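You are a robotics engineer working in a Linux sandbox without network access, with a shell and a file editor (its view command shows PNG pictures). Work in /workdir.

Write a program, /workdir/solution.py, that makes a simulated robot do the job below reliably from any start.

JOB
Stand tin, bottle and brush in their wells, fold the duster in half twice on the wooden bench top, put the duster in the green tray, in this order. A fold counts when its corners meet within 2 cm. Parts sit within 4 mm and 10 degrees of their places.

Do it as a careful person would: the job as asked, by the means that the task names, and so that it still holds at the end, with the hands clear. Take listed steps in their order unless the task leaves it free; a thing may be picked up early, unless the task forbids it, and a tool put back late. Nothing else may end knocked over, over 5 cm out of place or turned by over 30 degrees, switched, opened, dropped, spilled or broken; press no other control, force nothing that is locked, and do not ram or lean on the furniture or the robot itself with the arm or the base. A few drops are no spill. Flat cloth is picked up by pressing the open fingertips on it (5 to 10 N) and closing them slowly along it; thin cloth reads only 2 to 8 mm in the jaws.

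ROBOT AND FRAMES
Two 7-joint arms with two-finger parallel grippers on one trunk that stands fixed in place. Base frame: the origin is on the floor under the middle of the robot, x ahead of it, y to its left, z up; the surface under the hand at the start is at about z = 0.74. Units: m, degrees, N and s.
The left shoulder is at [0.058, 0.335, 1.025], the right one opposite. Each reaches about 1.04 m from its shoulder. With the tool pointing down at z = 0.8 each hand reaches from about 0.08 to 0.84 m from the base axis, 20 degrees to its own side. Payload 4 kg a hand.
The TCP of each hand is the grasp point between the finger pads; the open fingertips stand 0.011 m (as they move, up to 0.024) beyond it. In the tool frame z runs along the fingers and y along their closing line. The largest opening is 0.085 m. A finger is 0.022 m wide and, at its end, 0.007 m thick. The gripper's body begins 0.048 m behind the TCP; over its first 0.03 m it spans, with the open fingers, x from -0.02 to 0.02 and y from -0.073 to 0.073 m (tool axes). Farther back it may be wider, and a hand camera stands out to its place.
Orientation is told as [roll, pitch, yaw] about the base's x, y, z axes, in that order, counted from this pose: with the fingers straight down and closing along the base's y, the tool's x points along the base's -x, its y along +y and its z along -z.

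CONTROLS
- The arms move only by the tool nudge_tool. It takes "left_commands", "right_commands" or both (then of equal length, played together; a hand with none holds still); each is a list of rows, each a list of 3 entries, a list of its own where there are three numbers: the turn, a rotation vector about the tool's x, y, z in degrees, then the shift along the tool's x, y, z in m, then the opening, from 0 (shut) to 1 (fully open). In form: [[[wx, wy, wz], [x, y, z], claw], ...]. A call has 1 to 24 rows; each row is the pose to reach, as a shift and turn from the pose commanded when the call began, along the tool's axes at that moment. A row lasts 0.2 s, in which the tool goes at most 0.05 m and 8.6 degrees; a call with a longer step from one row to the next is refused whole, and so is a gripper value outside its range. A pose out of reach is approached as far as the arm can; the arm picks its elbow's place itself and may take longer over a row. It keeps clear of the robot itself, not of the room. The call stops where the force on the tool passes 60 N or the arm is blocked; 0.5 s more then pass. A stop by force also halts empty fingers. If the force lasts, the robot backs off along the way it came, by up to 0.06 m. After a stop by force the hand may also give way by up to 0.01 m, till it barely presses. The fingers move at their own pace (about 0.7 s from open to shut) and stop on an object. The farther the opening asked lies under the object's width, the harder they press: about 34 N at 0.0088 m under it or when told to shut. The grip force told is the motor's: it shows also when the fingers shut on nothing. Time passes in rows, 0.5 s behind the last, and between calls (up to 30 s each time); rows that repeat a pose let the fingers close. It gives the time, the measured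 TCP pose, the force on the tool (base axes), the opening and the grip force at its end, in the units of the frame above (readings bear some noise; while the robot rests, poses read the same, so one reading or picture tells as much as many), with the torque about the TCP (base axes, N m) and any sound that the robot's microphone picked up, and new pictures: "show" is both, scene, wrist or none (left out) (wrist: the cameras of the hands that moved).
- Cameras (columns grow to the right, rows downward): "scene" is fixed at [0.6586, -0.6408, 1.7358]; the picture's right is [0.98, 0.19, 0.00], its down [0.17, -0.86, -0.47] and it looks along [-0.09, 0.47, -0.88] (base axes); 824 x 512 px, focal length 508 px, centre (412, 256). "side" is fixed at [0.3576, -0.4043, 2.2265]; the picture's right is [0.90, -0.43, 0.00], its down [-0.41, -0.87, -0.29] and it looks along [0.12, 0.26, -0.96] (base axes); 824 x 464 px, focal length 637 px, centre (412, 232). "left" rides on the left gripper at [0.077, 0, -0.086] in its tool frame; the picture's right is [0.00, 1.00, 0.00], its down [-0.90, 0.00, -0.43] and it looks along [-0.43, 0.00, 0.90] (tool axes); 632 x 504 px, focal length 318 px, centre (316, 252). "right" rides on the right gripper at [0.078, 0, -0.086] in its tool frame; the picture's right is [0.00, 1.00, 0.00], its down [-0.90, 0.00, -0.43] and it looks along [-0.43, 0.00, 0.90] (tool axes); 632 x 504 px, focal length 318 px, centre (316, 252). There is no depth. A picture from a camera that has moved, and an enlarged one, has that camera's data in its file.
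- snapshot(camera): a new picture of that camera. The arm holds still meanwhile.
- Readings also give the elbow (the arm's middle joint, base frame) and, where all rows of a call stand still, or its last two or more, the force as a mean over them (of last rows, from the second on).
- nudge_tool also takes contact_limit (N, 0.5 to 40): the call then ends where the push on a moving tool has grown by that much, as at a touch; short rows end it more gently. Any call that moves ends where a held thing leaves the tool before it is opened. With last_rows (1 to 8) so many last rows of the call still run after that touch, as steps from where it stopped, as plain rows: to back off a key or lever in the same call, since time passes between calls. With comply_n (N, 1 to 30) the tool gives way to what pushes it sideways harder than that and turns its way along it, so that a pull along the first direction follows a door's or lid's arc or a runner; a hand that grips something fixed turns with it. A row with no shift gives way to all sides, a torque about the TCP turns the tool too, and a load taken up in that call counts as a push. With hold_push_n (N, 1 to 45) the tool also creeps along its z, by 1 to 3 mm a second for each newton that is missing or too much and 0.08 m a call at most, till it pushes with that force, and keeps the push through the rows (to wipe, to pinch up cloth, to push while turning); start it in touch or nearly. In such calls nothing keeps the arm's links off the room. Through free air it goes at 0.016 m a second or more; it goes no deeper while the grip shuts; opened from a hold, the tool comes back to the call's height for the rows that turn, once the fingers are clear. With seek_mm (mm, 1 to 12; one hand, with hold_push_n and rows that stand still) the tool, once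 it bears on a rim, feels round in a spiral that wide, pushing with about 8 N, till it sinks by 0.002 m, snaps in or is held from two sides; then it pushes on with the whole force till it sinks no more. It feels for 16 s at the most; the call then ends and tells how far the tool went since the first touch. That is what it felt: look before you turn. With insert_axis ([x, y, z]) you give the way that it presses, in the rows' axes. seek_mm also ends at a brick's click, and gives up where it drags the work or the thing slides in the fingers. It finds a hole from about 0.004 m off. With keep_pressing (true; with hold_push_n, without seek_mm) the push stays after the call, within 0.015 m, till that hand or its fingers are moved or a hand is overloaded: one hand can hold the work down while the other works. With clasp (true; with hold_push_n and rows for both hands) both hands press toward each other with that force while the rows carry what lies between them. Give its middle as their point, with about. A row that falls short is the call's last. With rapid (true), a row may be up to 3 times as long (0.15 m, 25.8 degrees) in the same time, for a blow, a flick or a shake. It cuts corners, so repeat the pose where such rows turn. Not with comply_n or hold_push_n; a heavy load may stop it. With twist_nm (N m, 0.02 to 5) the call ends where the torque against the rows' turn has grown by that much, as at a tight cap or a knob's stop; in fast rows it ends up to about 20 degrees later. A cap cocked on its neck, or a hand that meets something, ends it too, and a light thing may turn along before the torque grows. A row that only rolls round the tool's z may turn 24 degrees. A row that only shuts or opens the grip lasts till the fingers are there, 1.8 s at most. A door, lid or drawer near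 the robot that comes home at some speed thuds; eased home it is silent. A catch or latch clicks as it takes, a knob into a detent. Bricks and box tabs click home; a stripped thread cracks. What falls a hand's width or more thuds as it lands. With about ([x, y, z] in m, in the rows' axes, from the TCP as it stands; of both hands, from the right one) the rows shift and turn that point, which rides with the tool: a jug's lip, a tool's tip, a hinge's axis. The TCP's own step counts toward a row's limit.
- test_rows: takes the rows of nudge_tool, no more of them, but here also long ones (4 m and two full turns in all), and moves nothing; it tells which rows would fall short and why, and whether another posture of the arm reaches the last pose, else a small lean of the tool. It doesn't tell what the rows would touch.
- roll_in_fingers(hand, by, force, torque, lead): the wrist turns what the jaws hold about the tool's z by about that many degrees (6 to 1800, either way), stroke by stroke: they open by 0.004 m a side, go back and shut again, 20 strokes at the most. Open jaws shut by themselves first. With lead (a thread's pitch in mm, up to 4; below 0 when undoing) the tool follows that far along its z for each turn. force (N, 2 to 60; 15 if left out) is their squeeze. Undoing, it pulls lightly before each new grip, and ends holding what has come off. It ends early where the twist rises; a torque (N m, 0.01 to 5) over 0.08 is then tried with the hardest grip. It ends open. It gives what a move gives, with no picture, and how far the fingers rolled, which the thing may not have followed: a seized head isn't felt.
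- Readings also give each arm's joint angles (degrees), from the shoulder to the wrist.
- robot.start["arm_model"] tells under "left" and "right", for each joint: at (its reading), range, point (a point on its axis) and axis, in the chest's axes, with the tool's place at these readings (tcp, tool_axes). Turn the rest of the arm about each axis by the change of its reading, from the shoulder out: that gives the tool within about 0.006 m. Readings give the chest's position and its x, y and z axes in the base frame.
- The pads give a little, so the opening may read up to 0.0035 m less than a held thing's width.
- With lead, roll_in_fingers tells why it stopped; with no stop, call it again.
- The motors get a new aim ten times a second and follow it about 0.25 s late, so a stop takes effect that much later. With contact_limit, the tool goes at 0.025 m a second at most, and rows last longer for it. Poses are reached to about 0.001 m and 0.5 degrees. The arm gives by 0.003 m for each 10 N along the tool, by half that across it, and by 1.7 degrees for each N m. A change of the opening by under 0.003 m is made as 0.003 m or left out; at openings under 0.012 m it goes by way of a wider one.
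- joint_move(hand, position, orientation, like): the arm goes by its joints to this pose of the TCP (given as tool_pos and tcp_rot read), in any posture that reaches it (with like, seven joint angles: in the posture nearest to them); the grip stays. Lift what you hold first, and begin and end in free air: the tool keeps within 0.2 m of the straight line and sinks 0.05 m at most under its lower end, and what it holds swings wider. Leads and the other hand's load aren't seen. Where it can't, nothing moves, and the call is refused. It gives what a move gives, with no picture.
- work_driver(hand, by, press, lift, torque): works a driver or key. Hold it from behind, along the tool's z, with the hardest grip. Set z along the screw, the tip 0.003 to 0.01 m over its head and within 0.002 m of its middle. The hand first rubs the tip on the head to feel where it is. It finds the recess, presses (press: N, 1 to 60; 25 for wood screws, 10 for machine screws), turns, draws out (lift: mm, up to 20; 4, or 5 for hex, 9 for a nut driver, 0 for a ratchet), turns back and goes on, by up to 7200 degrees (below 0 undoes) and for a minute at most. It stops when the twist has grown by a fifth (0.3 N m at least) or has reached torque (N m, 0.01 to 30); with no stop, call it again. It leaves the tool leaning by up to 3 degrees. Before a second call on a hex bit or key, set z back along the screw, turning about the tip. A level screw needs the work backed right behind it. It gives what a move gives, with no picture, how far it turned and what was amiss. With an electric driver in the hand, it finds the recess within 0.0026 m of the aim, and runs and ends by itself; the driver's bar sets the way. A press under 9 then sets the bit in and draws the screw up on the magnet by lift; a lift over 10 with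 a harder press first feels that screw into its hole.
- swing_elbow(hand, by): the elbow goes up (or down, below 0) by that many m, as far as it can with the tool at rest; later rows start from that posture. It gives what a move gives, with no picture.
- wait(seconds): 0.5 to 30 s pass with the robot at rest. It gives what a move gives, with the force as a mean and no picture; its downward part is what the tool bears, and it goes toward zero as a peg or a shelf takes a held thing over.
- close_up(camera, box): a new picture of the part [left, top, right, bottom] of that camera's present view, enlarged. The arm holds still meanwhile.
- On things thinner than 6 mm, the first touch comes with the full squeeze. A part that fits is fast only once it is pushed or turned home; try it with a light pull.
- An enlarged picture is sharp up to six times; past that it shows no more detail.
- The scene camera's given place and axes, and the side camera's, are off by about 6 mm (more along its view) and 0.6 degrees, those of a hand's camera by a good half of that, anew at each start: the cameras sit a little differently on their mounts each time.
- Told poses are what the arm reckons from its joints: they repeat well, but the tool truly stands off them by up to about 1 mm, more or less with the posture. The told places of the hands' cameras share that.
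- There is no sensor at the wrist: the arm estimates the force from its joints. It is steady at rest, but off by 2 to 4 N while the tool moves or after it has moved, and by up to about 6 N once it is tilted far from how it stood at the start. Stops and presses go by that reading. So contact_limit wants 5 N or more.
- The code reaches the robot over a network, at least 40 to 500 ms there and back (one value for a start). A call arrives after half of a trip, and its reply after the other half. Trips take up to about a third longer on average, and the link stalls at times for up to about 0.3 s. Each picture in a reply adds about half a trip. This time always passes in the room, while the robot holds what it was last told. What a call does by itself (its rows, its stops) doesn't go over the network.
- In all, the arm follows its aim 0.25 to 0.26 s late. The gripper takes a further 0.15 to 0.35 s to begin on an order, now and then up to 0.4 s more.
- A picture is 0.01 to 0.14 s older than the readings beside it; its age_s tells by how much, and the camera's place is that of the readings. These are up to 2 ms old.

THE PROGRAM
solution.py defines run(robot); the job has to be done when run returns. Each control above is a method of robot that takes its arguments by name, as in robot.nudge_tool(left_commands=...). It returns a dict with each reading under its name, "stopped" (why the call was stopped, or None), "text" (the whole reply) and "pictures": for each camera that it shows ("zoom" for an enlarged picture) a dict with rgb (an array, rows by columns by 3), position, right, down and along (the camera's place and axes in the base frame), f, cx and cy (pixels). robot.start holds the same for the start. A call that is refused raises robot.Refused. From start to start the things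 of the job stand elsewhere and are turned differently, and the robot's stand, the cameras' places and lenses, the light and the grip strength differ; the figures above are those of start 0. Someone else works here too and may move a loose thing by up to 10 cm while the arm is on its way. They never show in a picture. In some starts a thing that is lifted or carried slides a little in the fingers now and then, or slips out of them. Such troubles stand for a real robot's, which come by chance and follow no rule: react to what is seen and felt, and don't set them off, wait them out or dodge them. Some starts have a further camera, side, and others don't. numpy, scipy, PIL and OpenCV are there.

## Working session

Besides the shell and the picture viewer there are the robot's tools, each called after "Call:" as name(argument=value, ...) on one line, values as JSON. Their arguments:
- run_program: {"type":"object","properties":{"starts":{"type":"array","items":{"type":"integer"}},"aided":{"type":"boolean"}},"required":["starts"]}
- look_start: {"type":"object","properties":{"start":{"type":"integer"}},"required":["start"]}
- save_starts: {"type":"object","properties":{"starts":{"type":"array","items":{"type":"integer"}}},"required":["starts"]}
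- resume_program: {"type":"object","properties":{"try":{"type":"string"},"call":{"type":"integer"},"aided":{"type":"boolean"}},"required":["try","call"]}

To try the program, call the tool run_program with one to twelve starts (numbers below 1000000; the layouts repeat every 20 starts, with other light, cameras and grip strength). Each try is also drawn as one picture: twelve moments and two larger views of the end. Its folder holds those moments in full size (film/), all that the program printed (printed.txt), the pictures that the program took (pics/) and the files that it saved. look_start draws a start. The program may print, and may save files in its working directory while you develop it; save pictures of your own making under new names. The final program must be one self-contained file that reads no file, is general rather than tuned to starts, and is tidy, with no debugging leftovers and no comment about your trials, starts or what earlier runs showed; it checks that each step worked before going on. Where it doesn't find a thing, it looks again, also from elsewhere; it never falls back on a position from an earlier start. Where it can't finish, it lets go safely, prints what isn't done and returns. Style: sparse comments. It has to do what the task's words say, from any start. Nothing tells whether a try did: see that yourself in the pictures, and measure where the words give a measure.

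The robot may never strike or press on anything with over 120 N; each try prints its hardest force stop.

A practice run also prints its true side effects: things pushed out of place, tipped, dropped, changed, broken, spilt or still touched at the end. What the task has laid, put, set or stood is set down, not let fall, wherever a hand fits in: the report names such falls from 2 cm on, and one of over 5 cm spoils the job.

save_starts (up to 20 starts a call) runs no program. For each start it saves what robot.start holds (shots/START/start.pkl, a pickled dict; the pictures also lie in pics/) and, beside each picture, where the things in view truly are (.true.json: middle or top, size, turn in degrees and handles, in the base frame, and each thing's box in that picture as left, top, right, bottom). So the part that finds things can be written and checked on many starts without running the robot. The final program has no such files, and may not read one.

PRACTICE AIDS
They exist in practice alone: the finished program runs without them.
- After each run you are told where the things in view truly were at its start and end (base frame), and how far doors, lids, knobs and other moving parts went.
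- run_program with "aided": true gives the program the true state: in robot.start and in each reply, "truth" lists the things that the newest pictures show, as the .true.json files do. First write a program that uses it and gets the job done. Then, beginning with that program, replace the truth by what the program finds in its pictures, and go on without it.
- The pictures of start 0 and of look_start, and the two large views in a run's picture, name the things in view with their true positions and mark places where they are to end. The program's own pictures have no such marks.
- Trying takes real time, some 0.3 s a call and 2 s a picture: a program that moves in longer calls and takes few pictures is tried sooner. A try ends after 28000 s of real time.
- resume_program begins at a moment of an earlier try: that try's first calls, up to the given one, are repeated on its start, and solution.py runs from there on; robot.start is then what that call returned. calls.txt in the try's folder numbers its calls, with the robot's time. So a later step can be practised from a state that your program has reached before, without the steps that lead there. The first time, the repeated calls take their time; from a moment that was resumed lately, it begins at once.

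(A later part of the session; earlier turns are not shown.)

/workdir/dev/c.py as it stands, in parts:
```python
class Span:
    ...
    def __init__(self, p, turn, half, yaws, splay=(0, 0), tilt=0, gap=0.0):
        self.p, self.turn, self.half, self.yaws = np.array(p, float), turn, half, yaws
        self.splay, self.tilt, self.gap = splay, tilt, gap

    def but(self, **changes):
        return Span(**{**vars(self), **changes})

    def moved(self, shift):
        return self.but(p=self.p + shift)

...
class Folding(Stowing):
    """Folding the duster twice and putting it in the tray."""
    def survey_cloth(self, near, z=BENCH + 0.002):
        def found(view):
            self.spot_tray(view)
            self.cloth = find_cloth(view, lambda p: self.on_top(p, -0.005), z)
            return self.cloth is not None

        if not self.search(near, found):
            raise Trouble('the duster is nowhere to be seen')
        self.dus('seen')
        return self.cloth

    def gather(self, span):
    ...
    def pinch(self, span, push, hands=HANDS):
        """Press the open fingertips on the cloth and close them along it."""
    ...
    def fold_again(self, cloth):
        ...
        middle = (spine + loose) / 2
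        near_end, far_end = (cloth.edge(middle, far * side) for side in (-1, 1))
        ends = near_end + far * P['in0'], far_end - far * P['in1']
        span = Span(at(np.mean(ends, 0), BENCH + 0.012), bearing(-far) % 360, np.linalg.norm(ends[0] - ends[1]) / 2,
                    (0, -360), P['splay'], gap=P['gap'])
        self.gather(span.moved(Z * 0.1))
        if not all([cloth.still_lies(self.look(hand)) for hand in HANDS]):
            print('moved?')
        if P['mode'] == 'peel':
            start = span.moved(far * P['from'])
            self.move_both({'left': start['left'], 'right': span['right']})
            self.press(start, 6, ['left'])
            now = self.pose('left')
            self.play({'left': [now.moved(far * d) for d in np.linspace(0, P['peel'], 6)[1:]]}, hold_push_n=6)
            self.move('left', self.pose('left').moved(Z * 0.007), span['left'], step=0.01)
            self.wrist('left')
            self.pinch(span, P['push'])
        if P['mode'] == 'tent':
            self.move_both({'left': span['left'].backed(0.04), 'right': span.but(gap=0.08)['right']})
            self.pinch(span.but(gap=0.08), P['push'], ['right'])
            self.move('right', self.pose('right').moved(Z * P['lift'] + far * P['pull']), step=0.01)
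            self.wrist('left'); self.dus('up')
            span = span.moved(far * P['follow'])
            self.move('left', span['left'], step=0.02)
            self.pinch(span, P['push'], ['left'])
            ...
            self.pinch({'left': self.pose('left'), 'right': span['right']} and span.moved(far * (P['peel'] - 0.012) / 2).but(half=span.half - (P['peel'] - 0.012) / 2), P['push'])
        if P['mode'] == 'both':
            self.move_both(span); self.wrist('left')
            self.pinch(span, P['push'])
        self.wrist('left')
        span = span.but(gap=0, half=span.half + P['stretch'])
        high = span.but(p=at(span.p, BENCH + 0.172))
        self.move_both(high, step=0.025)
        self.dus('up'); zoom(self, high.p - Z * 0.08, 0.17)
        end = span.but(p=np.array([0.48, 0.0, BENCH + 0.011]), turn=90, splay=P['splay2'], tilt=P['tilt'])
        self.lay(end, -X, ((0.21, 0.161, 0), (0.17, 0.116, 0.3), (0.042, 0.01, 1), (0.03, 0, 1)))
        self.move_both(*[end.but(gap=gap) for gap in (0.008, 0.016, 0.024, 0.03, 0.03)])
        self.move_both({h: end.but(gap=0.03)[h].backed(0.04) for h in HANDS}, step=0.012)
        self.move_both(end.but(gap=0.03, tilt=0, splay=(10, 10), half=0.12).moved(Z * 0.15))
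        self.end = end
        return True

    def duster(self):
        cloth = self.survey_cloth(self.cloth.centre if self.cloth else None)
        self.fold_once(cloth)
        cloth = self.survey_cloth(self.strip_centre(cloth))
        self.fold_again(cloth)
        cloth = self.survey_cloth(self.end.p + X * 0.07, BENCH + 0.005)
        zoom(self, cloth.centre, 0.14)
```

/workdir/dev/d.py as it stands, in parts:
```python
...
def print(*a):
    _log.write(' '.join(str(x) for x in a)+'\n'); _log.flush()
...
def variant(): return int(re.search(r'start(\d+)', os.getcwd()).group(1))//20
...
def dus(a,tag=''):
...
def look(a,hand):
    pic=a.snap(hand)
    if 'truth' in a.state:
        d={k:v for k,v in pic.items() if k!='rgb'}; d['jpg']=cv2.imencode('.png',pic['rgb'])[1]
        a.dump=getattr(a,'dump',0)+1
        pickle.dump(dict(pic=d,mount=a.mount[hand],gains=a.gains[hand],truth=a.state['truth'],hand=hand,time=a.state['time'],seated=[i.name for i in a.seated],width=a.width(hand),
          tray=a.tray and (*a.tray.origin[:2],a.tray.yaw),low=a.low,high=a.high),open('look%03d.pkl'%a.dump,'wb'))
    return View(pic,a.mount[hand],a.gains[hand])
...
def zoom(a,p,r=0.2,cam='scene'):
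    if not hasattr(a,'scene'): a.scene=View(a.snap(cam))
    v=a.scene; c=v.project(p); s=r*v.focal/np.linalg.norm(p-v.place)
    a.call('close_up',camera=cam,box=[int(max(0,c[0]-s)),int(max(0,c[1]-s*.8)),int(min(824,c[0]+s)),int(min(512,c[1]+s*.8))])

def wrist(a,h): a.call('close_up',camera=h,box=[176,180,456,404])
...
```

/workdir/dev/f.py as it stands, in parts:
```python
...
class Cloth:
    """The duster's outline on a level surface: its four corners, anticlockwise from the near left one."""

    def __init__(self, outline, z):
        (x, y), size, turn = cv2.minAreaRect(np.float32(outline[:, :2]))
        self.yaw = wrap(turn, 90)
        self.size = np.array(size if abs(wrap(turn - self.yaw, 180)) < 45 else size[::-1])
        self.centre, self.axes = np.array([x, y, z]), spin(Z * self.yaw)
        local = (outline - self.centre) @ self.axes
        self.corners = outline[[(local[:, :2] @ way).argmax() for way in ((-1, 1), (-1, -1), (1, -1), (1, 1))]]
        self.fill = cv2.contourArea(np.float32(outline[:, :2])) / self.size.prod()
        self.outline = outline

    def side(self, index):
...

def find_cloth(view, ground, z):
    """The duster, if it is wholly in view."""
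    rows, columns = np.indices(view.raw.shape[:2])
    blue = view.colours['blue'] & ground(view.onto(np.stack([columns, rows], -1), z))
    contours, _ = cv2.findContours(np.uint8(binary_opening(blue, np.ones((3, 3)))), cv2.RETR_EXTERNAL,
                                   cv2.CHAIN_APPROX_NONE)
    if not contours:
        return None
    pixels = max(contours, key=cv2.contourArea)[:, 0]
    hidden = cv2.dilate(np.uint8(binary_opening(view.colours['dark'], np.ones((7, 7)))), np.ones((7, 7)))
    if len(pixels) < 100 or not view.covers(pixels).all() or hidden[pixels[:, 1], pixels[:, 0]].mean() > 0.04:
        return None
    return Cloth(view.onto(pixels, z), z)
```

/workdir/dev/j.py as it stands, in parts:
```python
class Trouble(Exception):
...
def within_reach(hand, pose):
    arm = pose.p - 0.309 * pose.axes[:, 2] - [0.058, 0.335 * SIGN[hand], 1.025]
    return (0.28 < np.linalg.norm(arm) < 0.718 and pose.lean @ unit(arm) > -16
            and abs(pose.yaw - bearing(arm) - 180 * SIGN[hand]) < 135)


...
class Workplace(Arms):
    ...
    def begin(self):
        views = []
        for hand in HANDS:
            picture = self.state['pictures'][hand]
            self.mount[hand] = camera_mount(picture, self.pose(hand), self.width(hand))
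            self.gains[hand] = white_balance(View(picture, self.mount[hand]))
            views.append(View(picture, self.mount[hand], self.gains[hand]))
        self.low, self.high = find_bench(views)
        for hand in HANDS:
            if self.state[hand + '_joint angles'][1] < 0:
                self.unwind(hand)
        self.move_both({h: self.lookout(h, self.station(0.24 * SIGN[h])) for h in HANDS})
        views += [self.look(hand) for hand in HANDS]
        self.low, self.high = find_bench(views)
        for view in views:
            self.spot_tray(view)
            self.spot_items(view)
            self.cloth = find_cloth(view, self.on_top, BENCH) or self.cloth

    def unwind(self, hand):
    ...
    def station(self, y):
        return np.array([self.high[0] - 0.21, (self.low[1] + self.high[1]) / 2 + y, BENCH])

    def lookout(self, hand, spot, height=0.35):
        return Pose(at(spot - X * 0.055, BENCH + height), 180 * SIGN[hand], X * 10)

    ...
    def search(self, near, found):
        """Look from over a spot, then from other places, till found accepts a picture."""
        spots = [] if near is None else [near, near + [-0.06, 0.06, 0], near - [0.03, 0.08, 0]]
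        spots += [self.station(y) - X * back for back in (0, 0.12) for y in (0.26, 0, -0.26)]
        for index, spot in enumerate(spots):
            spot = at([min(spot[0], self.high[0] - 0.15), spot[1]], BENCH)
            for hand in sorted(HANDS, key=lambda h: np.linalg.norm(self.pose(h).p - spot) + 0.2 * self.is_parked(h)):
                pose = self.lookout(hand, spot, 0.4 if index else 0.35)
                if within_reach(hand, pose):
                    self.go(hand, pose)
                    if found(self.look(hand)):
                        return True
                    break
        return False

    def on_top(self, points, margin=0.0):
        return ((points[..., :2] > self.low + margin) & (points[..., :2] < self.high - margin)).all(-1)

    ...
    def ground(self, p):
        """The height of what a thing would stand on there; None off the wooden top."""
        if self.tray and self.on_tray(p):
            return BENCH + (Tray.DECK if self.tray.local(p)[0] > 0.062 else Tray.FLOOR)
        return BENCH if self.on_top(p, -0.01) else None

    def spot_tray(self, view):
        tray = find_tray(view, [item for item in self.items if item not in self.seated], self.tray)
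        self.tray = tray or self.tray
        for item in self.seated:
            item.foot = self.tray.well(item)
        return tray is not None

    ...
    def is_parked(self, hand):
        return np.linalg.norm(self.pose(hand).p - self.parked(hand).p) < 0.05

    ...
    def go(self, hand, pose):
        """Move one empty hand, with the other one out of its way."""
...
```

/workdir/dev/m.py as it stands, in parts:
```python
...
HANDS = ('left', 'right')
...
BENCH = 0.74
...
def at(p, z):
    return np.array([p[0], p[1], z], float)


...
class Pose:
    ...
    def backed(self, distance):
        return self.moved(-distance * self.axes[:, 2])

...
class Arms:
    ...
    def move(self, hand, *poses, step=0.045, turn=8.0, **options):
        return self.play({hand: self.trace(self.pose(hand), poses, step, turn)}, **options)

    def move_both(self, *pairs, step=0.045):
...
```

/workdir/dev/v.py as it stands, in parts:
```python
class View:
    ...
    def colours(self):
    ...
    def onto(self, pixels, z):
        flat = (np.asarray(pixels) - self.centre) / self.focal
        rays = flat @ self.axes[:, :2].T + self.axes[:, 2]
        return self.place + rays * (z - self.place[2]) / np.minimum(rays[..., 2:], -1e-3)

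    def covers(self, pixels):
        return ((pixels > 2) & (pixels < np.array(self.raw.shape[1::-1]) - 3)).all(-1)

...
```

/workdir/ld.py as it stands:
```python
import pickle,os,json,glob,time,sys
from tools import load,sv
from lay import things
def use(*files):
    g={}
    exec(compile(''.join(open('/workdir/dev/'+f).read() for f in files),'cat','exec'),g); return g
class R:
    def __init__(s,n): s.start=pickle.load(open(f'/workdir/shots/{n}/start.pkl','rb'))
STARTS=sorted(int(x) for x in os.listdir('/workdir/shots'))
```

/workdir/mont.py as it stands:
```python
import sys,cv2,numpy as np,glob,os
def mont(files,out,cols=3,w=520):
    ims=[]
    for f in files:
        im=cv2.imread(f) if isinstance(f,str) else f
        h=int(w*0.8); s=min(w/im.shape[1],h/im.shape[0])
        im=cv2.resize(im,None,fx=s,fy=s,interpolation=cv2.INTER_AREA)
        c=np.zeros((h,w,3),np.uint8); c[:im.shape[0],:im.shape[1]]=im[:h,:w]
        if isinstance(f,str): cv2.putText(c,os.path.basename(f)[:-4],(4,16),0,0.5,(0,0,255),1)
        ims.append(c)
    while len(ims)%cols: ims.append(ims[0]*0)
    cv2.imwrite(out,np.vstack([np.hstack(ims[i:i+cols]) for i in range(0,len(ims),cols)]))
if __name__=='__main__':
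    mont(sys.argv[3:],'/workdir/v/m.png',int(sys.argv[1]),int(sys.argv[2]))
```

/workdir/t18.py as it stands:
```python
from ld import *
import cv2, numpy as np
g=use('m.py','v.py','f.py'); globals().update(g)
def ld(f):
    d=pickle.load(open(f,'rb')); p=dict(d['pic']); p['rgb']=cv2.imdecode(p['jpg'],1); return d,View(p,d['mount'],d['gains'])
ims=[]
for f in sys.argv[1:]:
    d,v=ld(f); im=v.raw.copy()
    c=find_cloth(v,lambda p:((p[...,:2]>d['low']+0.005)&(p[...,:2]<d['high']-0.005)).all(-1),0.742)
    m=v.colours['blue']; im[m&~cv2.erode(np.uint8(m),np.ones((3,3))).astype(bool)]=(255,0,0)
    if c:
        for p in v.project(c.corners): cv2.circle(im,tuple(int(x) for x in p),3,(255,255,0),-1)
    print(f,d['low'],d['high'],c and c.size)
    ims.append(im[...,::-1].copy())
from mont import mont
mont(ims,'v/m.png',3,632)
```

View /workdir/v/m.png

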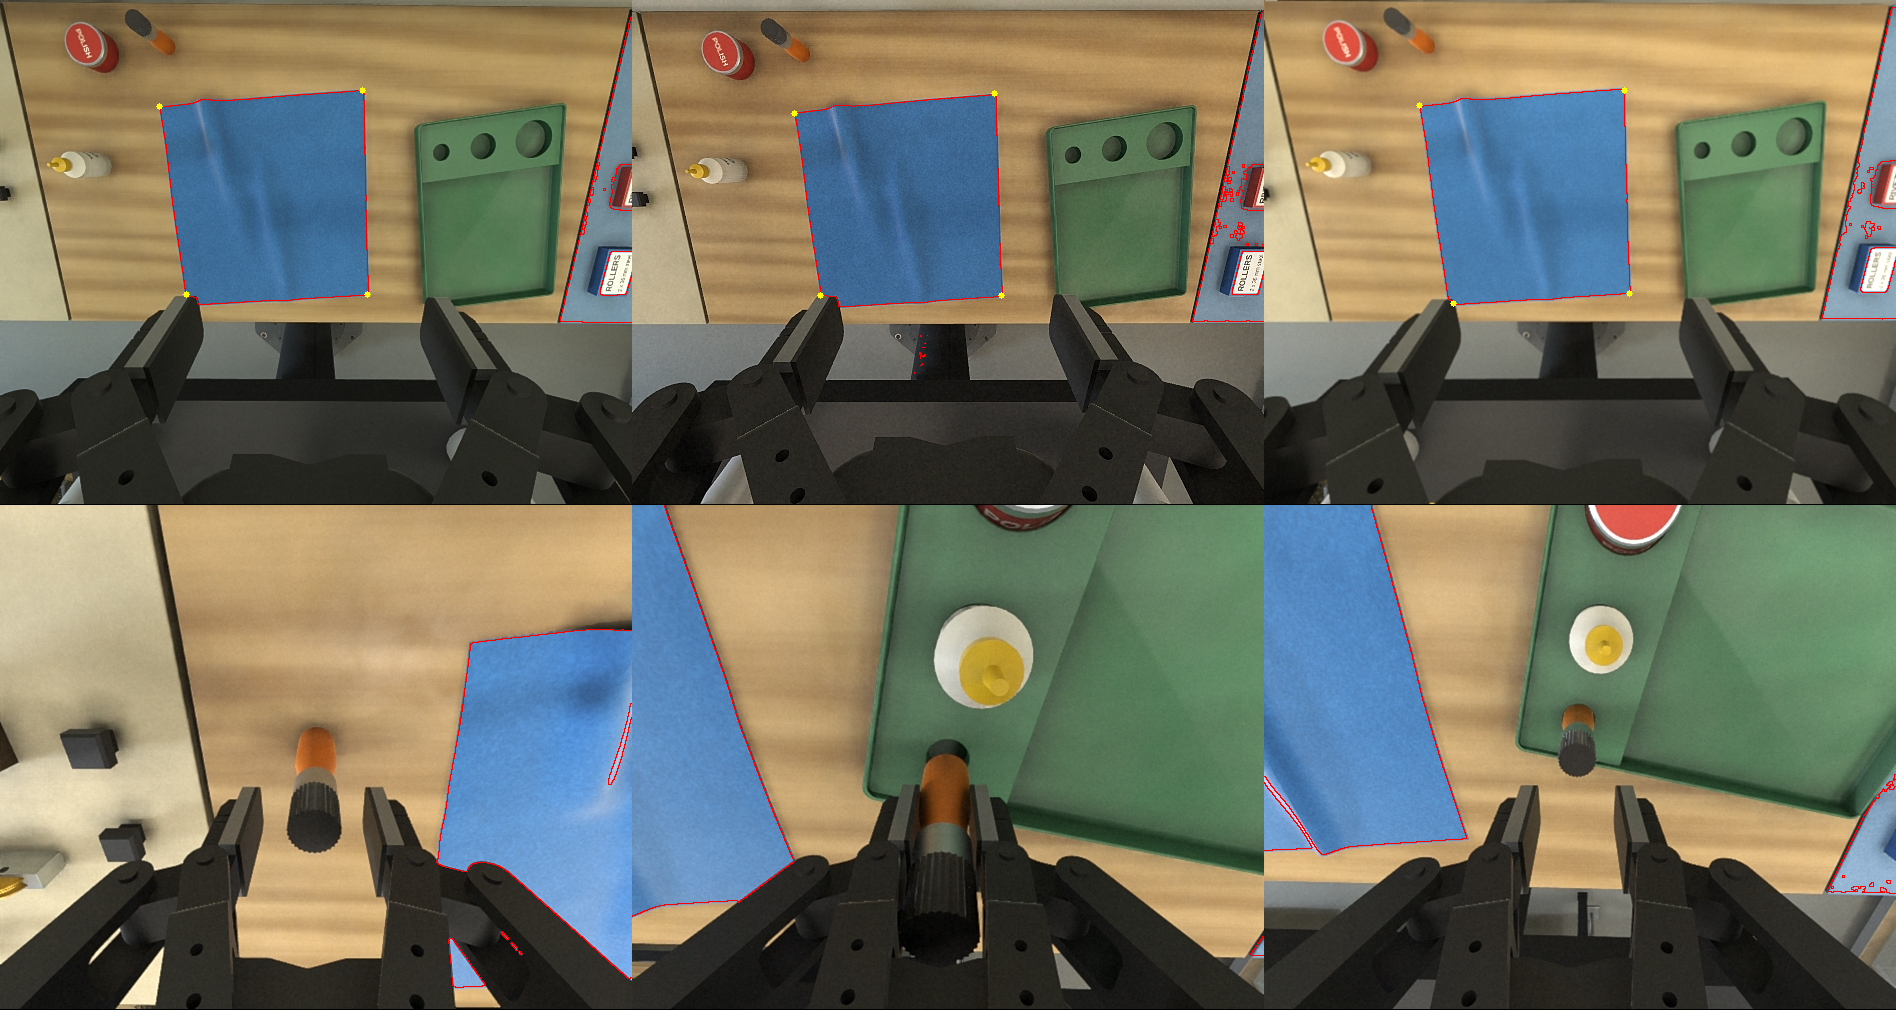

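```bash
cd /workdir; ls runs/025_start153/look*.pkl | wc -l; python3 t18.py $(ls runs/025_start153/look*.pkl | tail -6)
```

```text
20
runs/025_start153/look015.pkl [ 0.326 -0.446] [0.798 0.402] None
runs/025_start153/look016.pkl [ 0.326 -0.446] [0.798 0.402] None
runs/025_start153/look017.pkl [ 0.326 -0.446] [0.798 0.402] None
runs/025_start153/look018.pkl [ 0.326 -0.446] [0.798 0.402] None
runs/025_start153/look019.pkl [ 0.326 -0.446] [0.798 0.402] None
runs/025_start153/look020.pkl [ 0.326 -0.446] [0.798 0.402] None
```

View /workdir/v/m.png

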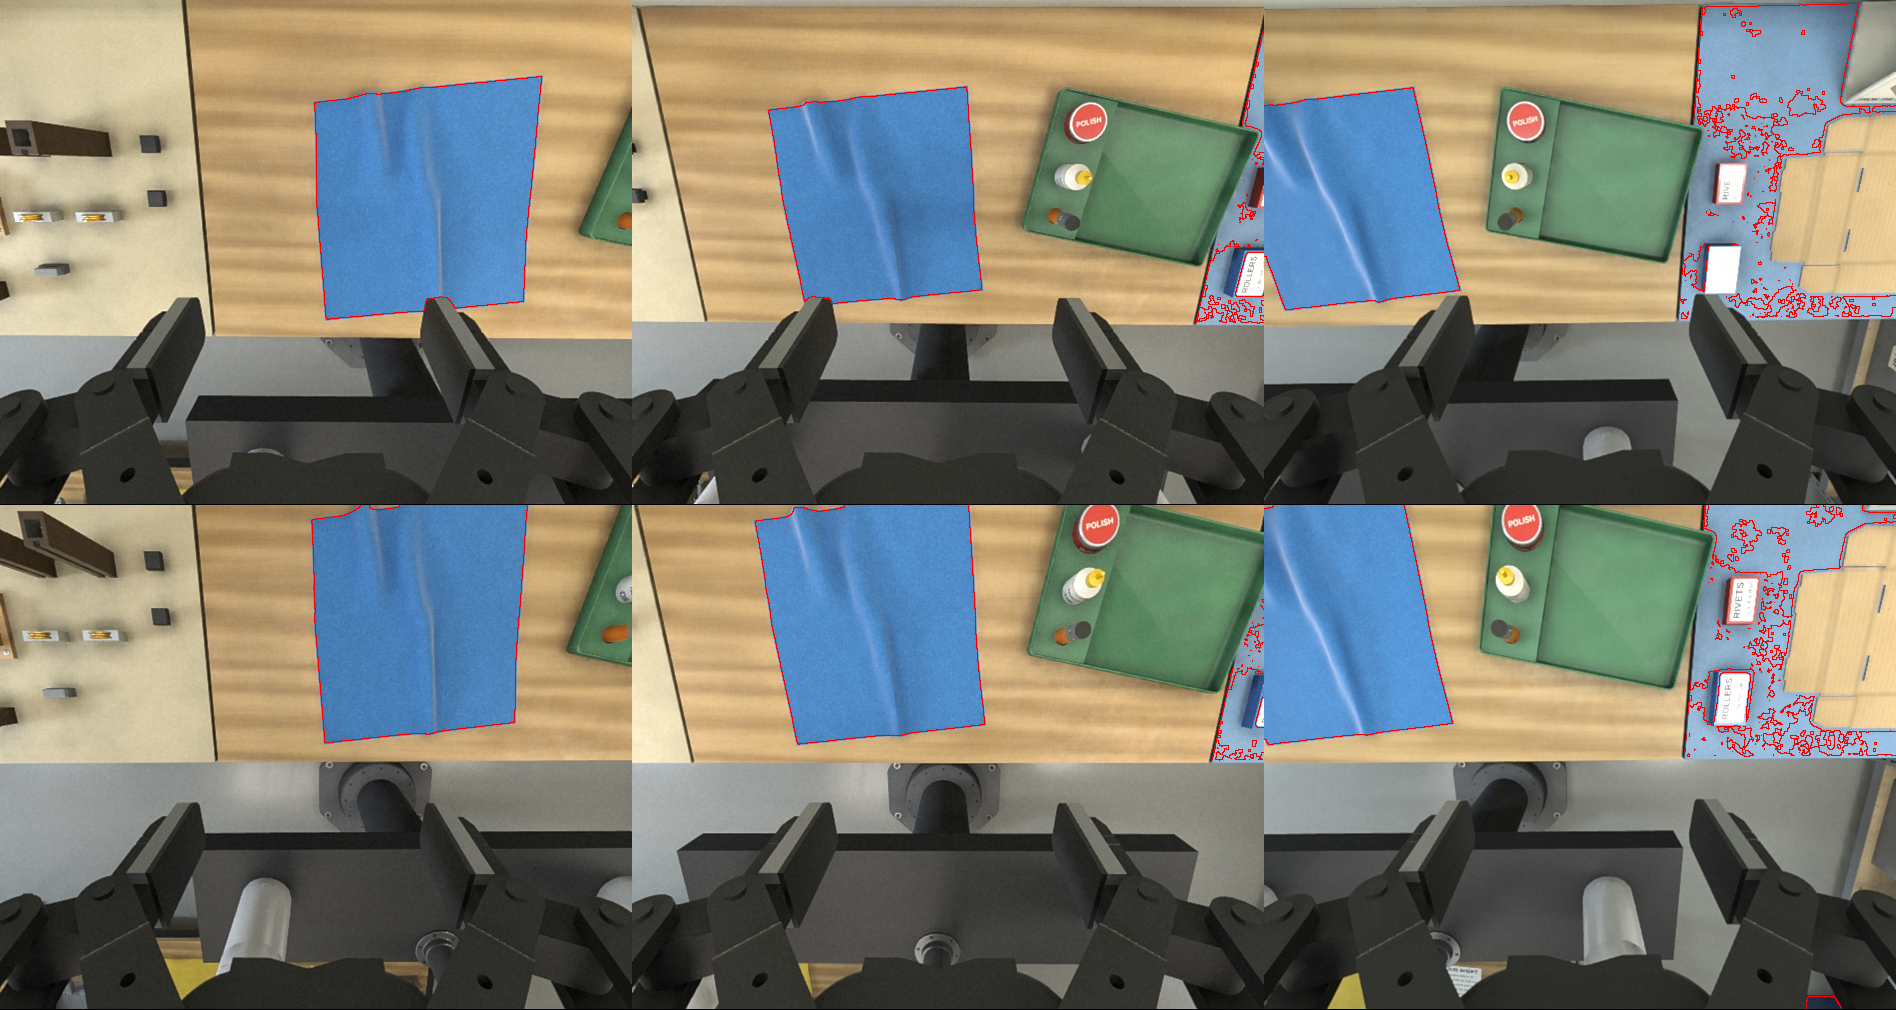

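```bash
cd /workdir; cp dev/c.py dev/c_tent0.py; python3 - <<'E'
s=open('dev/f.py').read()
s=s.replace('''    def __init__(self, outline, z):
        (x, y)''','''    def __init__(self, outline, z, whole):
        (x, y)''').replace("        self.outline = outline\n","        self.outline, self.whole = outline, whole\n")
i=s.index('def find_cloth')
s=s[:i]+'''def find_cloth(view, ground, z):
    """The duster; it is whole where neither the picture's edge nor the fingers cut it."""
    rows, columns = np.indices(view.raw.shape[:2])
    blue = view.colours['blue'] & ground(view.onto(np.stack([columns, rows], -1), z))
    contours, _ = cv2.findContours(np.uint8(binary_opening(blue, np.ones((3, 3)))), cv2.RETR_EXTERNAL,
                                   cv2.CHAIN_APPROX_NONE)
    pixels = max(contours, key=cv2.contourArea)[:, 0] if contours else []
    if len(pixels) < 100 or cv2.contourArea(pixels) < 1000:
        return None
    return Cloth(view.onto(pixels, z), z, view.covers(pixels).all() and pixels[:, 1].max() < view.centre[1] + 0.11 * view.focal)
'''
open('dev/f.py','w').write(s)
s=open('dev/j.py').read()
s=s.replace('''            self.cloth = find_cloth(view, self.on_top, BENCH) or self.cloth
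''','''        cloths = [find_cloth(view, self.on_top, BENCH) for view in views]
        self.cloth = max(filter(None, cloths), key=lambda cloth: cloth.size.prod() * cloth.fill, default=None)
''')
s=s.replace('''        spots = [] if near is None else [near, near + [-0.06, 0.06, 0], near - [0.03, 0.08, 0]]
        spots += [self.station(y) - X * back for back in (0, 0.12) for y in (0.26, 0, -0.26)]
        for index, spot in enumerate(spots):
            spot = at([min(spot[0], self.high[0] - 0.15), spot[1]], BENCH)
            for hand in sorted(HANDS, key=lambda h: np.linalg.norm(self.pose(h).p - spot) + 0.2 * self.is_parked(h)):
                pose = self.lookout(hand, spot, 0.4 if index else 0.35)
                if within_reach(hand, pose):
                    self.go(hand, pose)
                    if found(self.look(hand)):
                        return True
                    break
        return False
''','''        spots = [] if near is None else [near, near + [-0.06, 0.06, 0], near - [0.03, 0.08, 0]]
        spots += [self.station(y) - X * back for back in (0, 0.12) for y in (0.26, 0, -0.26)]
        views = (self.overlook(spot, 0.4 if index else 0.35) for index, spot in enumerate(spots))
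        return any(view and found(view) for view in views)

    def overlook(self, spot, height):
        spot = at([min(spot[0], self.high[0] - 0.15), spot[1]], BENCH)
        for hand in sorted(HANDS, key=lambda h: np.linalg.norm(self.pose(h).p - spot) + 0.2 * self.is_parked(h)):
            pose = self.lookout(hand, spot, height)
            if within_reach(hand, pose):
                self.go(hand, pose)
                return self.look(hand)
        return None
''')
open('dev/j.py','w').write(s)
s=open('dev/c.py').read()
s=s.replace('''        def found(view):
            self.spot_tray(view)
            self.cloth = find_cloth(view, lambda p: self.on_top(p, -0.005), z)
            return self.cloth is not None

        if not self.search(near, found):
            raise Trouble('the duster is nowhere to be seen')
''','''        def found(view):
            self.spot_tray(view)
            self.cloth = find_cloth(view, lambda p: self.on_top(p, -0.005), z)
            if self.cloth and not self.cloth.whole and (view := self.overlook(self.cloth.centre, 0.4)):
                self.cloth = find_cloth(view, lambda p: self.on_top(p, -0.005), z)
            return self.cloth and self.cloth.whole

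        if not self.search(near, found):
            raise Trouble('the duster is nowhere to be seen')
''')
i=s.index("        if P['mode'] == 'peel':"); j=s.index("        self.wrist('left')\n        span = span.but(gap=0")
s=s[:i]+'''        first = span.but(gap=P['fgap'])
        self.move_both({'left': span['left'].backed(0.045), 'right': first['right']})
        self.pinch(first, P['push'], ['right'])
        span = span.but(p=at(span.p, BENCH + P['tip']))
        self.move('right', span.but(p=at(span.p, BENCH + P['lift']), gap=0)['right'], step=0.012)
        self.dus('up')
        self.move('right', span.but(gap=0)['right'].moved(Z * P['over']), step=0.012)
        self.wrist('left'); self.dus('up')
        self.move('left', span['left'], step=0.02)
        self.move('left', *[span.but(gap=gap)['left'] for gap in np.r_[np.linspace(span.gap, 0, 9)[1:], 0, 0, 0]])
        self.dus('pinch')
'''+s[j:]
s=s.replace("        self.dus('up'); zoom(self, high.p - Z * 0.08, 0.17)","        self.dus('up'); zoom(self, high.p - Z * 0.08, 0.15)")
s=s.replace("        zoom(self, cloth.centre, 0.14)\n","        zoom(self, cloth.centre, 0.13)\n")
open('dev/c.py','w').write(s)
E
cat > dev/r5.py <<'E'
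def run(robot):
    a=Folding(robot); k=variant()%6
    a.P=dict(shift=0.001,skew=0,in0=0.018,in1=0.012,splay=(25,0),gap=0.06,fgap=0.08,push=8,stretch=0.0,splay2=(15,15),tilt=20,lift=0.055,tip=0.010,over=0)
    V=[{},dict(tip=0.014,over=0.01),dict(lift=0.075,tip=0.016),dict(fgap=0.05,lift=0.065,tip=0.014),dict(fgap=0.06,lift=0.06,tip=0.012,stretch=0.002),dict(fgap=0.04,lift=0.075,tip=0.018,stretch=0.002)][k]; a.P.update(V); print(V)
    try:
        a.begin()
        a.duster()
    except Exception: print(traceback.format_exc())
E
./mk.sh dev/m.py dev/v.py dev/f.py dev/j.py dev/c.py dev/d.py dev/r5.py; sed -n 88,135p dev/c.py
```

```text
        span = Span(centre, turn + self.P['skew'], np.linalg.norm(left - right) / 2 - 0.02, (0, -180), gap=0.04)
        self.gather(span.moved(Z * 0.12))
        if not all(cloth.still_lies(self.look(hand)) for hand in HANDS):
            return False
        self.move_both(span)
        if not self.pinch(span, 7):
            self.release(0.042)
            return False
        span = span.but(half=SIDE / 2 - 0.02, gap=0)
        self.move_both(span.but(p=at(centre, BENCH + 0.172)), step=0.025)
        end = self.strip_centre(cloth) + X * (SIDE / 4 - 0.008) + Z * 0.006
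        self.lay(span.but(p=end, turn=90), X, ((0.21, 0.166, 0), (0.17, 0.121, 0), (0.042, 0.01, 0), (0.03, 0, 0)))
        self.release(0.042, X * 0.02)
        return True

    def fold_again(self, cloth):
        P = self.P
        spine, loose = np.mean(cloth.side(2), 0), np.mean(cloth.side(0), 0)
        far = np.cross(unit(cloth.corners[3] - cloth.corners[2]), Z)
        middle = (spine + loose) / 2
        near_end, far_end = (cloth.edge(middle, far * side) for side in (-1, 1))
        ends = near_end + far * P['in0'], far_end - far * P['in1']
        span = Span(at(np.mean(ends, 0), BENCH + 0.012), bearing(-far) % 360, np.linalg.norm(ends[0] - ends[1]) / 2,
                    (0, -360), P['splay'], gap=P['gap'])
        self.gather(span.moved(Z * 0.1))
        if not all([cloth.still_lies(self.look(hand)) for hand in HANDS]):
            print('moved?')
        first = span.but(gap=P['fgap'])
        self.move_both({'left': span['left'].backed(0.045), 'right': first['right']})
        self.pinch(first, P['push'], ['right'])
        span = span.but(p=at(span.p, BENCH + P['tip']))
        self.move('right', span.but(p=at(span.p, BENCH + P['lift']), gap=0)['right'], step=0.012)
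        self.dus('up')
        self.move('right', span.but(gap=0)['right'].moved(Z * P['over']), step=0.012)
        self.wrist('left'); self.dus('up')
        self.move('left', span['left'], step=0.02)
        self.move('left', *[span.but(gap=gap)['left'] for gap in np.r_[np.linspace(span.gap, 0, 9)[1:], 0, 0, 0]])
        self.dus('pinch')
        self.wrist('left')
        span = span.but(gap=0, half=span.half + P['stretch'])
        high = span.but(p=at(span.p, BENCH + 0.172))
        self.move_both(high, step=0.025)
        self.dus('up'); zoom(self, high.p - Z * 0.08, 0.15)
        end = span.but(p=np.array([0.48, 0.0, BENCH + 0.011]), turn=90, splay=P['splay2'], tilt=P['tilt'])
        self.lay(end, -X, ((0.21, 0.161, 0), (0.17, 0.116, 0.3), (0.042, 0.01, 1), (0.03, 0, 1)))
        self.move_both(*[end.but(gap=gap) for gap in (0.008, 0.016, 0.024, 0.03, 0.03)])
        self.move_both({h: end.but(gap=0.03)[h].backed(0.04) for h in HANDS}, step=0.012)
        self.move_both(end.but(gap=0.03, tilt=0, splay=(10, 10), half=0.12).moved(Z * 0.15))
```

Call:
run_program(starts=[19,39,59,79,99,119], aided=true)

```text
start 19: the program ran to its end; ended at 100 s after 44 calls; force stops 0; side effects: none; picture: runs/028_start19/film.png
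truly, at the start (base frame, m): green tray middle [0.517, -0.289, 0.752], turned 8.0 degrees; polish tin middle [0.737, 0.274, 0.758], turned -163.0 degrees; oil bottle middle [0.587, 0.302, 0.789], turned 70.0 degrees; track brush middle [0.746, 0.182, 0.783], turned 177.0 degrees; duster middle [0.524, 0.049, 0.742], its own corners [[0.355, 0.195, 0.741], [0.376, -0.117, 0.741], [0.694, -0.093, 0.742], [0.669, 0.204, 0.741]], 98% lying open; wooden bench top top [0.562, -0.025, 0.74], turned 90.0 degrees; green tray top [0.478, -0.295, 0.744], turned 8.0 degrees; guide block middle [0.545, 0.455, 0.751], turned -90.0 degrees; rivet carton middle [0.56, -0.51, 0.748], turned 0.0 degrees; guide block middle [0.615, 0.455, 0.751], turned -90.0 degrees; roller carton middle [0.425, -0.51, 0.75], turned 0.0 degrees; sash stile middle [0.615, 0.53, 0.8], turned -180.0 degrees
truly, at the end (base frame, m): green tray middle [0.517, -0.289, 0.752], turned 8.0 degrees; polish tin middle [0.737, 0.274, 0.758], turned -163.0 degrees; oil bottle middle [0.587, 0.302, 0.789], turned 70.0 degrees; track brush middle [0.746, 0.182, 0.783], turned 177.0 degrees; duster middle [0.533, -0.001, 0.743], its own corners [[0.616, 0.068, 0.746], [0.603, 0.071, 0.741], [0.616, 0.071, 0.742], [0.616, 0.063, 0.745]], 26% lying open; wooden bench top top [0.562, -0.025, 0.74], turned 90.0 degrees; green tray top [0.478, -0.295, 0.744], turned 8.0 degrees; dust seal middle [0.44, 0.625, 0.752], turned -90.0 degrees; sash roller middle [0.52, 0.54, 0.758], turned -90.0 degrees; sash roller middle [0.52, 0.625, 0.758], turned -90.0 degrees; guide block middle [0.545, 0.455, 0.751], turned -90.0 degrees; sash stile middle [0.615, 0.53, 0.8], turned -180.0 degrees; sash stile middle [0.615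, 0.615, 0.8], turned -180.0 degrees; roller rail middle [0.405, 0.825, 0.762], turned -90.0 degrees; guide block middle [0.615, 0.455, 0.751], turned -90.0 degrees
truly, parts that move: brown card box right front ear turns from 90 (shut) to 0 (open) degrees: -0 at the start, -0 to -0 on the way, -0 at the end; brown card box inner wall turns from 90 (shut) to 0 (open) degrees: -0 at the start, -0 to -0 on the way, -0 at the end; brown card box wall top turns from 90 (shut) to 0 (open) degrees: -0 at the start, -0 to -0 on the way, -0 at the end; brown card box front wall turns from 90 (shut) to 0 (open) degrees: -0 at the start, -0 to -0 on the way, -0 at the end; brown card box right side turns from 90 (shut) to 0 (open) degrees: 0 at the start, 0 to 0 on the way, 0 at the end; brown card box left front ear turns from 90 (shut) to 0 (open) degrees: -0 at the start, -0 to -0 on the way, -0 at the end

start 39: the program ran to its end; ended at 97 s after 44 calls; force stops 0; side effects: none; picture: runs/028_start39/film.png
truly, at the start (base frame, m): green tray middle [0.517, -0.289, 0.752], turned 8.0 degrees; polish tin middle [0.737, 0.274, 0.758], turned -163.0 degrees; oil bottle middle [0.587, 0.302, 0.789], turned 70.0 degrees; track brush middle [0.746, 0.182, 0.783], turned 177.0 degrees; duster middle [0.524, 0.049, 0.742], its own corners [[0.355, 0.195, 0.741], [0.376, -0.117, 0.741], [0.694, -0.093, 0.742], [0.669, 0.204, 0.741]], 98% lying open; wooden bench top top [0.562, -0.025, 0.74], turned 90.0 degrees; green tray top [0.478, -0.295, 0.744], turned 8.0 degrees; guide block middle [0.545, 0.455, 0.751], turned -90.0 degrees; guide block middle [0.615, 0.455, 0.751], turned -90.0 degrees; sash stile middle [0.615, 0.53, 0.8], turned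 -180.0 degrees; sash roller middle [0.52, 0.54, 0.758], turned -90.0 degrees; rivet carton middle [0.56, -0.51, 0.748], turned 0.0 degrees; roller carton middle [0.425, -0.51, 0.75], turned 0.0 degrees
truly, at the end (base frame, m): green tray middle [0.517, -0.289, 0.752], turned 8.0 degrees; polish tin middle [0.737, 0.274, 0.758], turned -163.0 degrees; oil bottle middle [0.587, 0.302, 0.789], turned 70.0 degrees; track brush middle [0.746, 0.182, 0.783], turned 177.0 degrees; duster middle [0.544, -0.014, 0.748], its own corners [[0.613, 0.071, 0.742], [0.612, 0.065, 0.741], [0.622, -0.005, 0.741], [0.637, -0.009, 0.762]], 28% lying open; wooden bench top top [0.562, -0.025, 0.74], turned 90.0 degrees; green tray top [0.478, -0.295, 0.744], turned 8.0 degrees; dust seal middle [0.44, 0.625, 0.752], turned -90.0 degrees; sash roller middle [0.52, 0.54, 0.758], turned -90.0 degrees; sash roller middle [0.52, 0.625, 0.758], turned -90.0 degrees; guide block middle [0.545, 0.455, 0.751], turned -90.0 degrees; sash stile middle [0.615, 0.53, 0.8], turned -180.0 degrees; sash stile middle [0.615, 0.615, 0.8], turned -180.0 degrees; roller rail middle [0.405, 0.825, 0.762], turned -90.0 degrees; guide block middle [0.615, 0.455, 0.751], turned -90.0 degrees
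truly, parts that move: brown card box right front ear turns from 90 (shut) to 0 (open) degrees: -0 at the start, -0 to -0 on the way, -0 at the end; brown card box inner wall turns from 90 (shut) to 0 (open) degrees: -0 at the start, -0 to -0 on the way, -0 at the end; brown card box wall top turns from 90 (shut) to 0 (open) degrees: -0 at the start, -0 to -0 on the way, -0 at the end; brown card box front wall turns from 90 (shut) to 0 (open) degrees: -0 at the start, -0 to -0 on the way, -0 at the end; brown card box right side turns from 90 (shut) to 0 (open) degrees: 0 at the start, 0 to 0 on the way, 0 at the end; brown card box left front ear turns from 90 (shut) to 0 (open) degrees: -0 at the start, -0 to -0 on the way, -0 at the end

start 59: the program ran to its end; ended at 110 s after 44 calls; force stops 0; side effects: none; picture: runs/028_start59/film.png
truly, at the start (base frame, m): green tray middle [0.517, -0.289, 0.752], turned 8.0 degrees; polish tin middle [0.737, 0.274, 0.758], turned -163.0 degrees; oil bottle middle [0.587, 0.302, 0.789], turned 70.0 degrees; track brush middle [0.746, 0.182, 0.783], turned 177.0 degrees; duster middle [0.524, 0.049, 0.742], its own corners [[0.355, 0.195, 0.741], [0.376, -0.117, 0.741], [0.694, -0.093, 0.742], [0.669, 0.204, 0.741]], 98% lying open; wooden bench top top [0.562, -0.025, 0.74], turned 90.0 degrees; green tray top [0.478, -0.295, 0.744], turned 8.0 degrees; guide block middle [0.545, 0.455, 0.751], turned -90.0 degrees; guide block middle [0.615, 0.455, 0.751], turned -90.0 degrees; sash stile middle [0.615, 0.53, 0.8], turned -180.0 degrees; sash roller middle [0.52, 0.54, 0.758], turned -90.0 degrees; rivet carton middle [0.56, -0.51, 0.748], turned 0.0 degrees; roller carton middle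 [0.425, -0.51, 0.75], turned 0.0 degrees; sash stile middle [0.615, 0.615, 0.8], turned -180.0 degrees
truly, at the end (base frame, m): green tray middle [0.517, -0.289, 0.752], turned 8.0 degrees; polish tin middle [0.737, 0.274, 0.758], turned -163.0 degrees; oil bottle middle [0.587, 0.302, 0.789], turned 70.0 degrees; track brush middle [0.746, 0.182, 0.783], turned 177.0 degrees; duster middle [0.538, -0.005, 0.746], its own corners [[0.625, 0.062, 0.741], [0.605, 0.071, 0.741], [0.643, 0.038, 0.741], [0.614, 0.062, 0.741]], 27% lying open; wooden bench top top [0.562, -0.025, 0.74], turned 90.0 degrees; green tray top [0.478, -0.295, 0.744], turned 8.0 degrees; dust seal middle [0.44, 0.625, 0.752], turned -90.0 degrees; sash roller middle [0.52, 0.54, 0.758], turned -90.0 degrees; sash roller middle [0.52, 0.625, 0.758], turned -90.0 degrees; guide block middle [0.545, 0.455, 0.751], turned -90.0 degrees; sash stile middle [0.615, 0.53, 0.8], turned -180.0 degrees; sash stile middle [0.615, 0.615, 0.8], turned -180.0 degrees; roller rail middle [0.405, 0.825, 0.762], turned -90.0 degrees; guide block middle [0.615, 0.455, 0.751], turned -90.0 degrees
truly, parts that move: brown card box right front ear turns from 90 (shut) to 0 (open) degrees: -0 at the start, -0 to -0 on the way, -0 at the end; brown card box inner wall turns from 90 (shut) to 0 (open) degrees: -0 at the start, -0 to -0 on the way, -0 at the end; brown card box wall top turns from 90 (shut) to 0 (open) degrees: -0 at the start, -0 to -0 on the way, -0 at the end; brown card box front wall turns from 90 (shut) to 0 (open) degrees: -0 at the start, -0 to -0 on the way, -0 at the end; brown card box right side turns from 90 (shut) to 0 (open) degrees: 0 at the start, 0 to 0 on the way, 0 at the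 end; brown card box left front ear turns from 90 (shut) to 0 (open) degrees: -0 at the start, -0 to -0 on the way, -0 at the end

start 79: the program ran to its end; ended at 113 s after 44 calls; force stops 0; side effects: none; picture: runs/028_start79/film.png
truly, at the start (base frame, m): green tray middle [0.517, -0.289, 0.752], turned 8.0 degrees; polish tin middle [0.737, 0.274, 0.758], turned -163.0 degrees; oil bottle middle [0.587, 0.302, 0.789], turned 70.0 degrees; track brush middle [0.746, 0.182, 0.783], turned 177.0 degrees; duster middle [0.524, 0.049, 0.742], its own corners [[0.355, 0.195, 0.741], [0.376, -0.117, 0.741], [0.694, -0.093, 0.742], [0.669, 0.204, 0.741]], 98% lying open; wooden bench top top [0.562, -0.025, 0.74], turned 90.0 degrees; green tray top [0.478, -0.295, 0.744], turned 8.0 degrees; rivet carton middle [0.56, -0.51, 0.748], turned 0.0 degrees; roller carton middle [0.425, -0.51, 0.75], turned 0.0 degrees; guide block middle [0.545, 0.455, 0.751], turned -90.0 degrees
truly, at the end (base frame, m): green tray middle [0.517, -0.289, 0.752], turned 8.0 degrees; polish tin middle [0.737, 0.274, 0.758], turned -163.0 degrees; oil bottle middle [0.587, 0.302, 0.789], turned 70.0 degrees; track brush middle [0.746, 0.182, 0.783], turned 177.0 degrees; duster middle [0.547, 0.0, 0.744], its own corners [[0.623, 0.075, 0.746], [0.61, 0.081, 0.741], [0.628, 0.073, 0.741], [0.627, 0.07, 0.744]], 27% lying open; wooden bench top top [0.562, -0.025, 0.74], turned 90.0 degrees; green tray top [0.478, -0.295, 0.744], turned 8.0 degrees; dust seal middle [0.44, 0.625, 0.752], turned -90.0 degrees; sash roller middle [0.52, 0.54, 0.758], turned -90.0 degrees; sash roller middle [0.52, 0.625, 0.758], turned -90.0 degrees; guide block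 middle [0.545, 0.455, 0.751], turned -90.0 degrees; sash stile middle [0.615, 0.53, 0.8], turned -180.0 degrees; sash stile middle [0.615, 0.615, 0.8], turned -180.0 degrees; guide block middle [0.615, 0.455, 0.751], turned -90.0 degrees
truly, parts that move: brown card box right front ear turns from 90 (shut) to 0 (open) degrees: -0 at the start, -0 to -0 on the way, -0 at the end; brown card box inner wall turns from 90 (shut) to 0 (open) degrees: -0 at the start, -0 to -0 on the way, -0 at the end; brown card box wall top turns from 90 (shut) to 0 (open) degrees: -0 at the start, -0 to -0 on the way, -0 at the end; brown card box front wall turns from 90 (shut) to 0 (open) degrees: -0 at the start, -0 to -0 on the way, -0 at the end; brown card box right side turns from 90 (shut) to 0 (open) degrees: 0 at the start, 0 to 0 on the way, 0 at the end; brown card box left front ear turns from 90 (shut) to 0 (open) degrees: -0 at the start, -0 to -0 on the way, -0 at the end

start 99: the program ran to its end; ended at 101 s after 44 calls; force stops 0; side effects: none; picture: runs/028_start99/film.png
truly, at the start (base frame, m): green tray middle [0.517, -0.289, 0.752], turned 8.0 degrees; polish tin middle [0.737, 0.274, 0.758], turned -163.0 degrees; oil bottle middle [0.587, 0.302, 0.789], turned 70.0 degrees; track brush middle [0.746, 0.182, 0.783], turned 177.0 degrees; duster middle [0.524, 0.049, 0.742], its own corners [[0.355, 0.195, 0.741], [0.376, -0.117, 0.741], [0.694, -0.093, 0.742], [0.669, 0.204, 0.741]], 98% lying open; wooden bench top top [0.562, -0.025, 0.74], turned 90.0 degrees; green tray top [0.478, -0.295, 0.744], turned 8.0 degrees; guide block middle [0.545, 0.455, 0.751], turned -90.0 degrees; guide block middle [0.615, 0.455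, 0.751], turned -90.0 degrees; sash stile middle [0.615, 0.53, 0.8], turned -180.0 degrees; sash roller middle [0.52, 0.54, 0.758], turned -90.0 degrees; rivet carton middle [0.56, -0.51, 0.748], turned 0.0 degrees; roller carton middle [0.425, -0.51, 0.75], turned 0.0 degrees
truly, at the end (base frame, m): green tray middle [0.517, -0.289, 0.752], turned 8.0 degrees; polish tin middle [0.737, 0.274, 0.758], turned -163.0 degrees; oil bottle middle [0.587, 0.302, 0.789], turned 70.0 degrees; track brush middle [0.746, 0.182, 0.783], turned 177.0 degrees; duster middle [0.545, 0.005, 0.744], its own corners [[0.631, 0.066, 0.746], [0.617, 0.077, 0.741], [0.635, 0.072, 0.742], [0.637, 0.057, 0.744]], 27% lying open; wooden bench top top [0.562, -0.025, 0.74], turned 90.0 degrees; green tray top [0.478, -0.295, 0.744], turned 8.0 degrees; dust seal middle [0.44, 0.625, 0.752], turned -90.0 degrees; sash roller middle [0.52, 0.54, 0.758], turned -90.0 degrees; sash roller middle [0.52, 0.625, 0.758], turned -90.0 degrees; guide block middle [0.545, 0.455, 0.751], turned -90.0 degrees; sash stile middle [0.615, 0.53, 0.8], turned -180.0 degrees; sash stile middle [0.615, 0.615, 0.8], turned -180.0 degrees; roller rail middle [0.405, 0.825, 0.762], turned -90.0 degrees; guide block middle [0.615, 0.455, 0.751], turned -90.0 degrees
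truly, parts that move: brown card box right front ear turns from 90 (shut) to 0 (open) degrees: -0 at the start, -0 to -0 on the way, -0 at the end; brown card box inner wall turns from 90 (shut) to 0 (open) degrees: -0 at the start, -0 to -0 on the way, -0 at the end; brown card box wall top turns from 90 (shut) to 0 (open) degrees: -0 at the start, -0 to -0 on the way, -0 at the end; brown card box front wall turns from 90 (shut) to 0 (open) degrees: -0 at the start, -0 to -0 on the way, -0 at the end; brown card box right side turns from 90 (shut) to 0 (open) degrees: 0 at the start, 0 to 0 on the way, 0 at the end; brown card box left front ear turns from 90 (shut) to 0 (open) degrees: -0 at the start, -0 to -0 on the way, -0 at the end

start 119: the program ran to its end; ended at 115 s after 44 calls; force stops 0; side effects: none; picture: runs/028_start119/film.png
truly, at the start (base frame, m): green tray middle [0.517, -0.289, 0.752], turned 8.0 degrees; polish tin middle [0.737, 0.274, 0.758], turned -163.0 degrees; oil bottle middle [0.587, 0.302, 0.789], turned 70.0 degrees; track brush middle [0.746, 0.182, 0.783], turned 177.0 degrees; duster middle [0.524, 0.049, 0.742], its own corners [[0.355, 0.195, 0.741], [0.376, -0.117, 0.741], [0.694, -0.093, 0.742], [0.669, 0.204, 0.741]], 98% lying open; wooden bench top top [0.562, -0.025, 0.74], turned 90.0 degrees; green tray top [0.478, -0.295, 0.744], turned 8.0 degrees; guide block middle [0.545, 0.455, 0.751], turned -90.0 degrees; guide block middle [0.615, 0.455, 0.751], turned -90.0 degrees; sash stile middle [0.615, 0.53, 0.8], turned -180.0 degrees; sash roller middle [0.52, 0.54, 0.758], turned -90.0 degrees
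truly, at the end (base frame, m): green tray middle [0.517, -0.289, 0.752], turned 8.0 degrees; polish tin middle [0.737, 0.274, 0.758], turned -163.0 degrees; oil bottle middle [0.587, 0.302, 0.789], turned 70.0 degrees; track brush middle [0.746, 0.182, 0.783], turned 177.0 degrees; duster middle [0.545, 0.005, 0.744], its own corners [[0.62, 0.082, 0.746], [0.607, 0.085, 0.741], [0.624, 0.081, 0.742], [0.623, 0.079, 0.744]], 26% lying open; wooden bench top top [0.562, -0.025, 0.74], turned 90.0 degrees; green tray top [0.478, -0.295, 0.744], turned 8.0 degrees; roller carton middle [0.425, -0.51, 0.75], turned 0.0 degrees; brown card box right front ear middle [0.402, -0.681, 0.741], turned to -0.0 degrees (shut 90.0, open 0.0); brown card box inner wall middle [0.515, -0.621, 0.741], turned to -0.0 degrees (shut 90.0, open 0.0); brown card box wall top middle [0.515, -0.65, 0.741], turned to -0.0 degrees (shut 90.0, open 0.0); rivet carton middle [0.56, -0.51, 0.748], turned 0.0 degrees; brown card box front wall middle [0.515, -0.68, 0.741], turned to -0.0 degrees (shut 90.0, open 0.0); brown card box right side middle [0.402, -0.798, 0.741], turned to 0.0 degrees (shut 90.0, open 0.0); brown card box middle [0.515, -0.798, 0.741], turned -180.0 degrees; brown card box left front ear middle [0.628, -0.681, 0.741], turned to -0.0 degrees (shut 90.0, open 0.0)
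truly, parts that move: brown card box right front ear turns from 90 (shut) to 0 (open) degrees: -0 at the start, -0 to -0 on the way, -0 at the end; brown card box inner wall turns from 90 (shut) to 0 (open) degrees: -0 at the start, -0 to -0 on the way, -0 at the end; brown card box wall top turns from 90 (shut) to 0 (open) degrees: -0 at the start, -0 to -0 on the way, -0 at the end; brown card box front wall turns from 90 (shut) to 0 (open) degrees: -0 at the start, -0 to -0 on the way, -0 at the end; brown card box right side turns from 90 (shut) to 0 (open) degrees: 0 at the start, 0 to 0 on the way, 0 at the end; brown card box left front ear turns from 90 (shut) to 0 (open) degrees: -0 at the start, -0 to -0 on the way, -0 at the end
```

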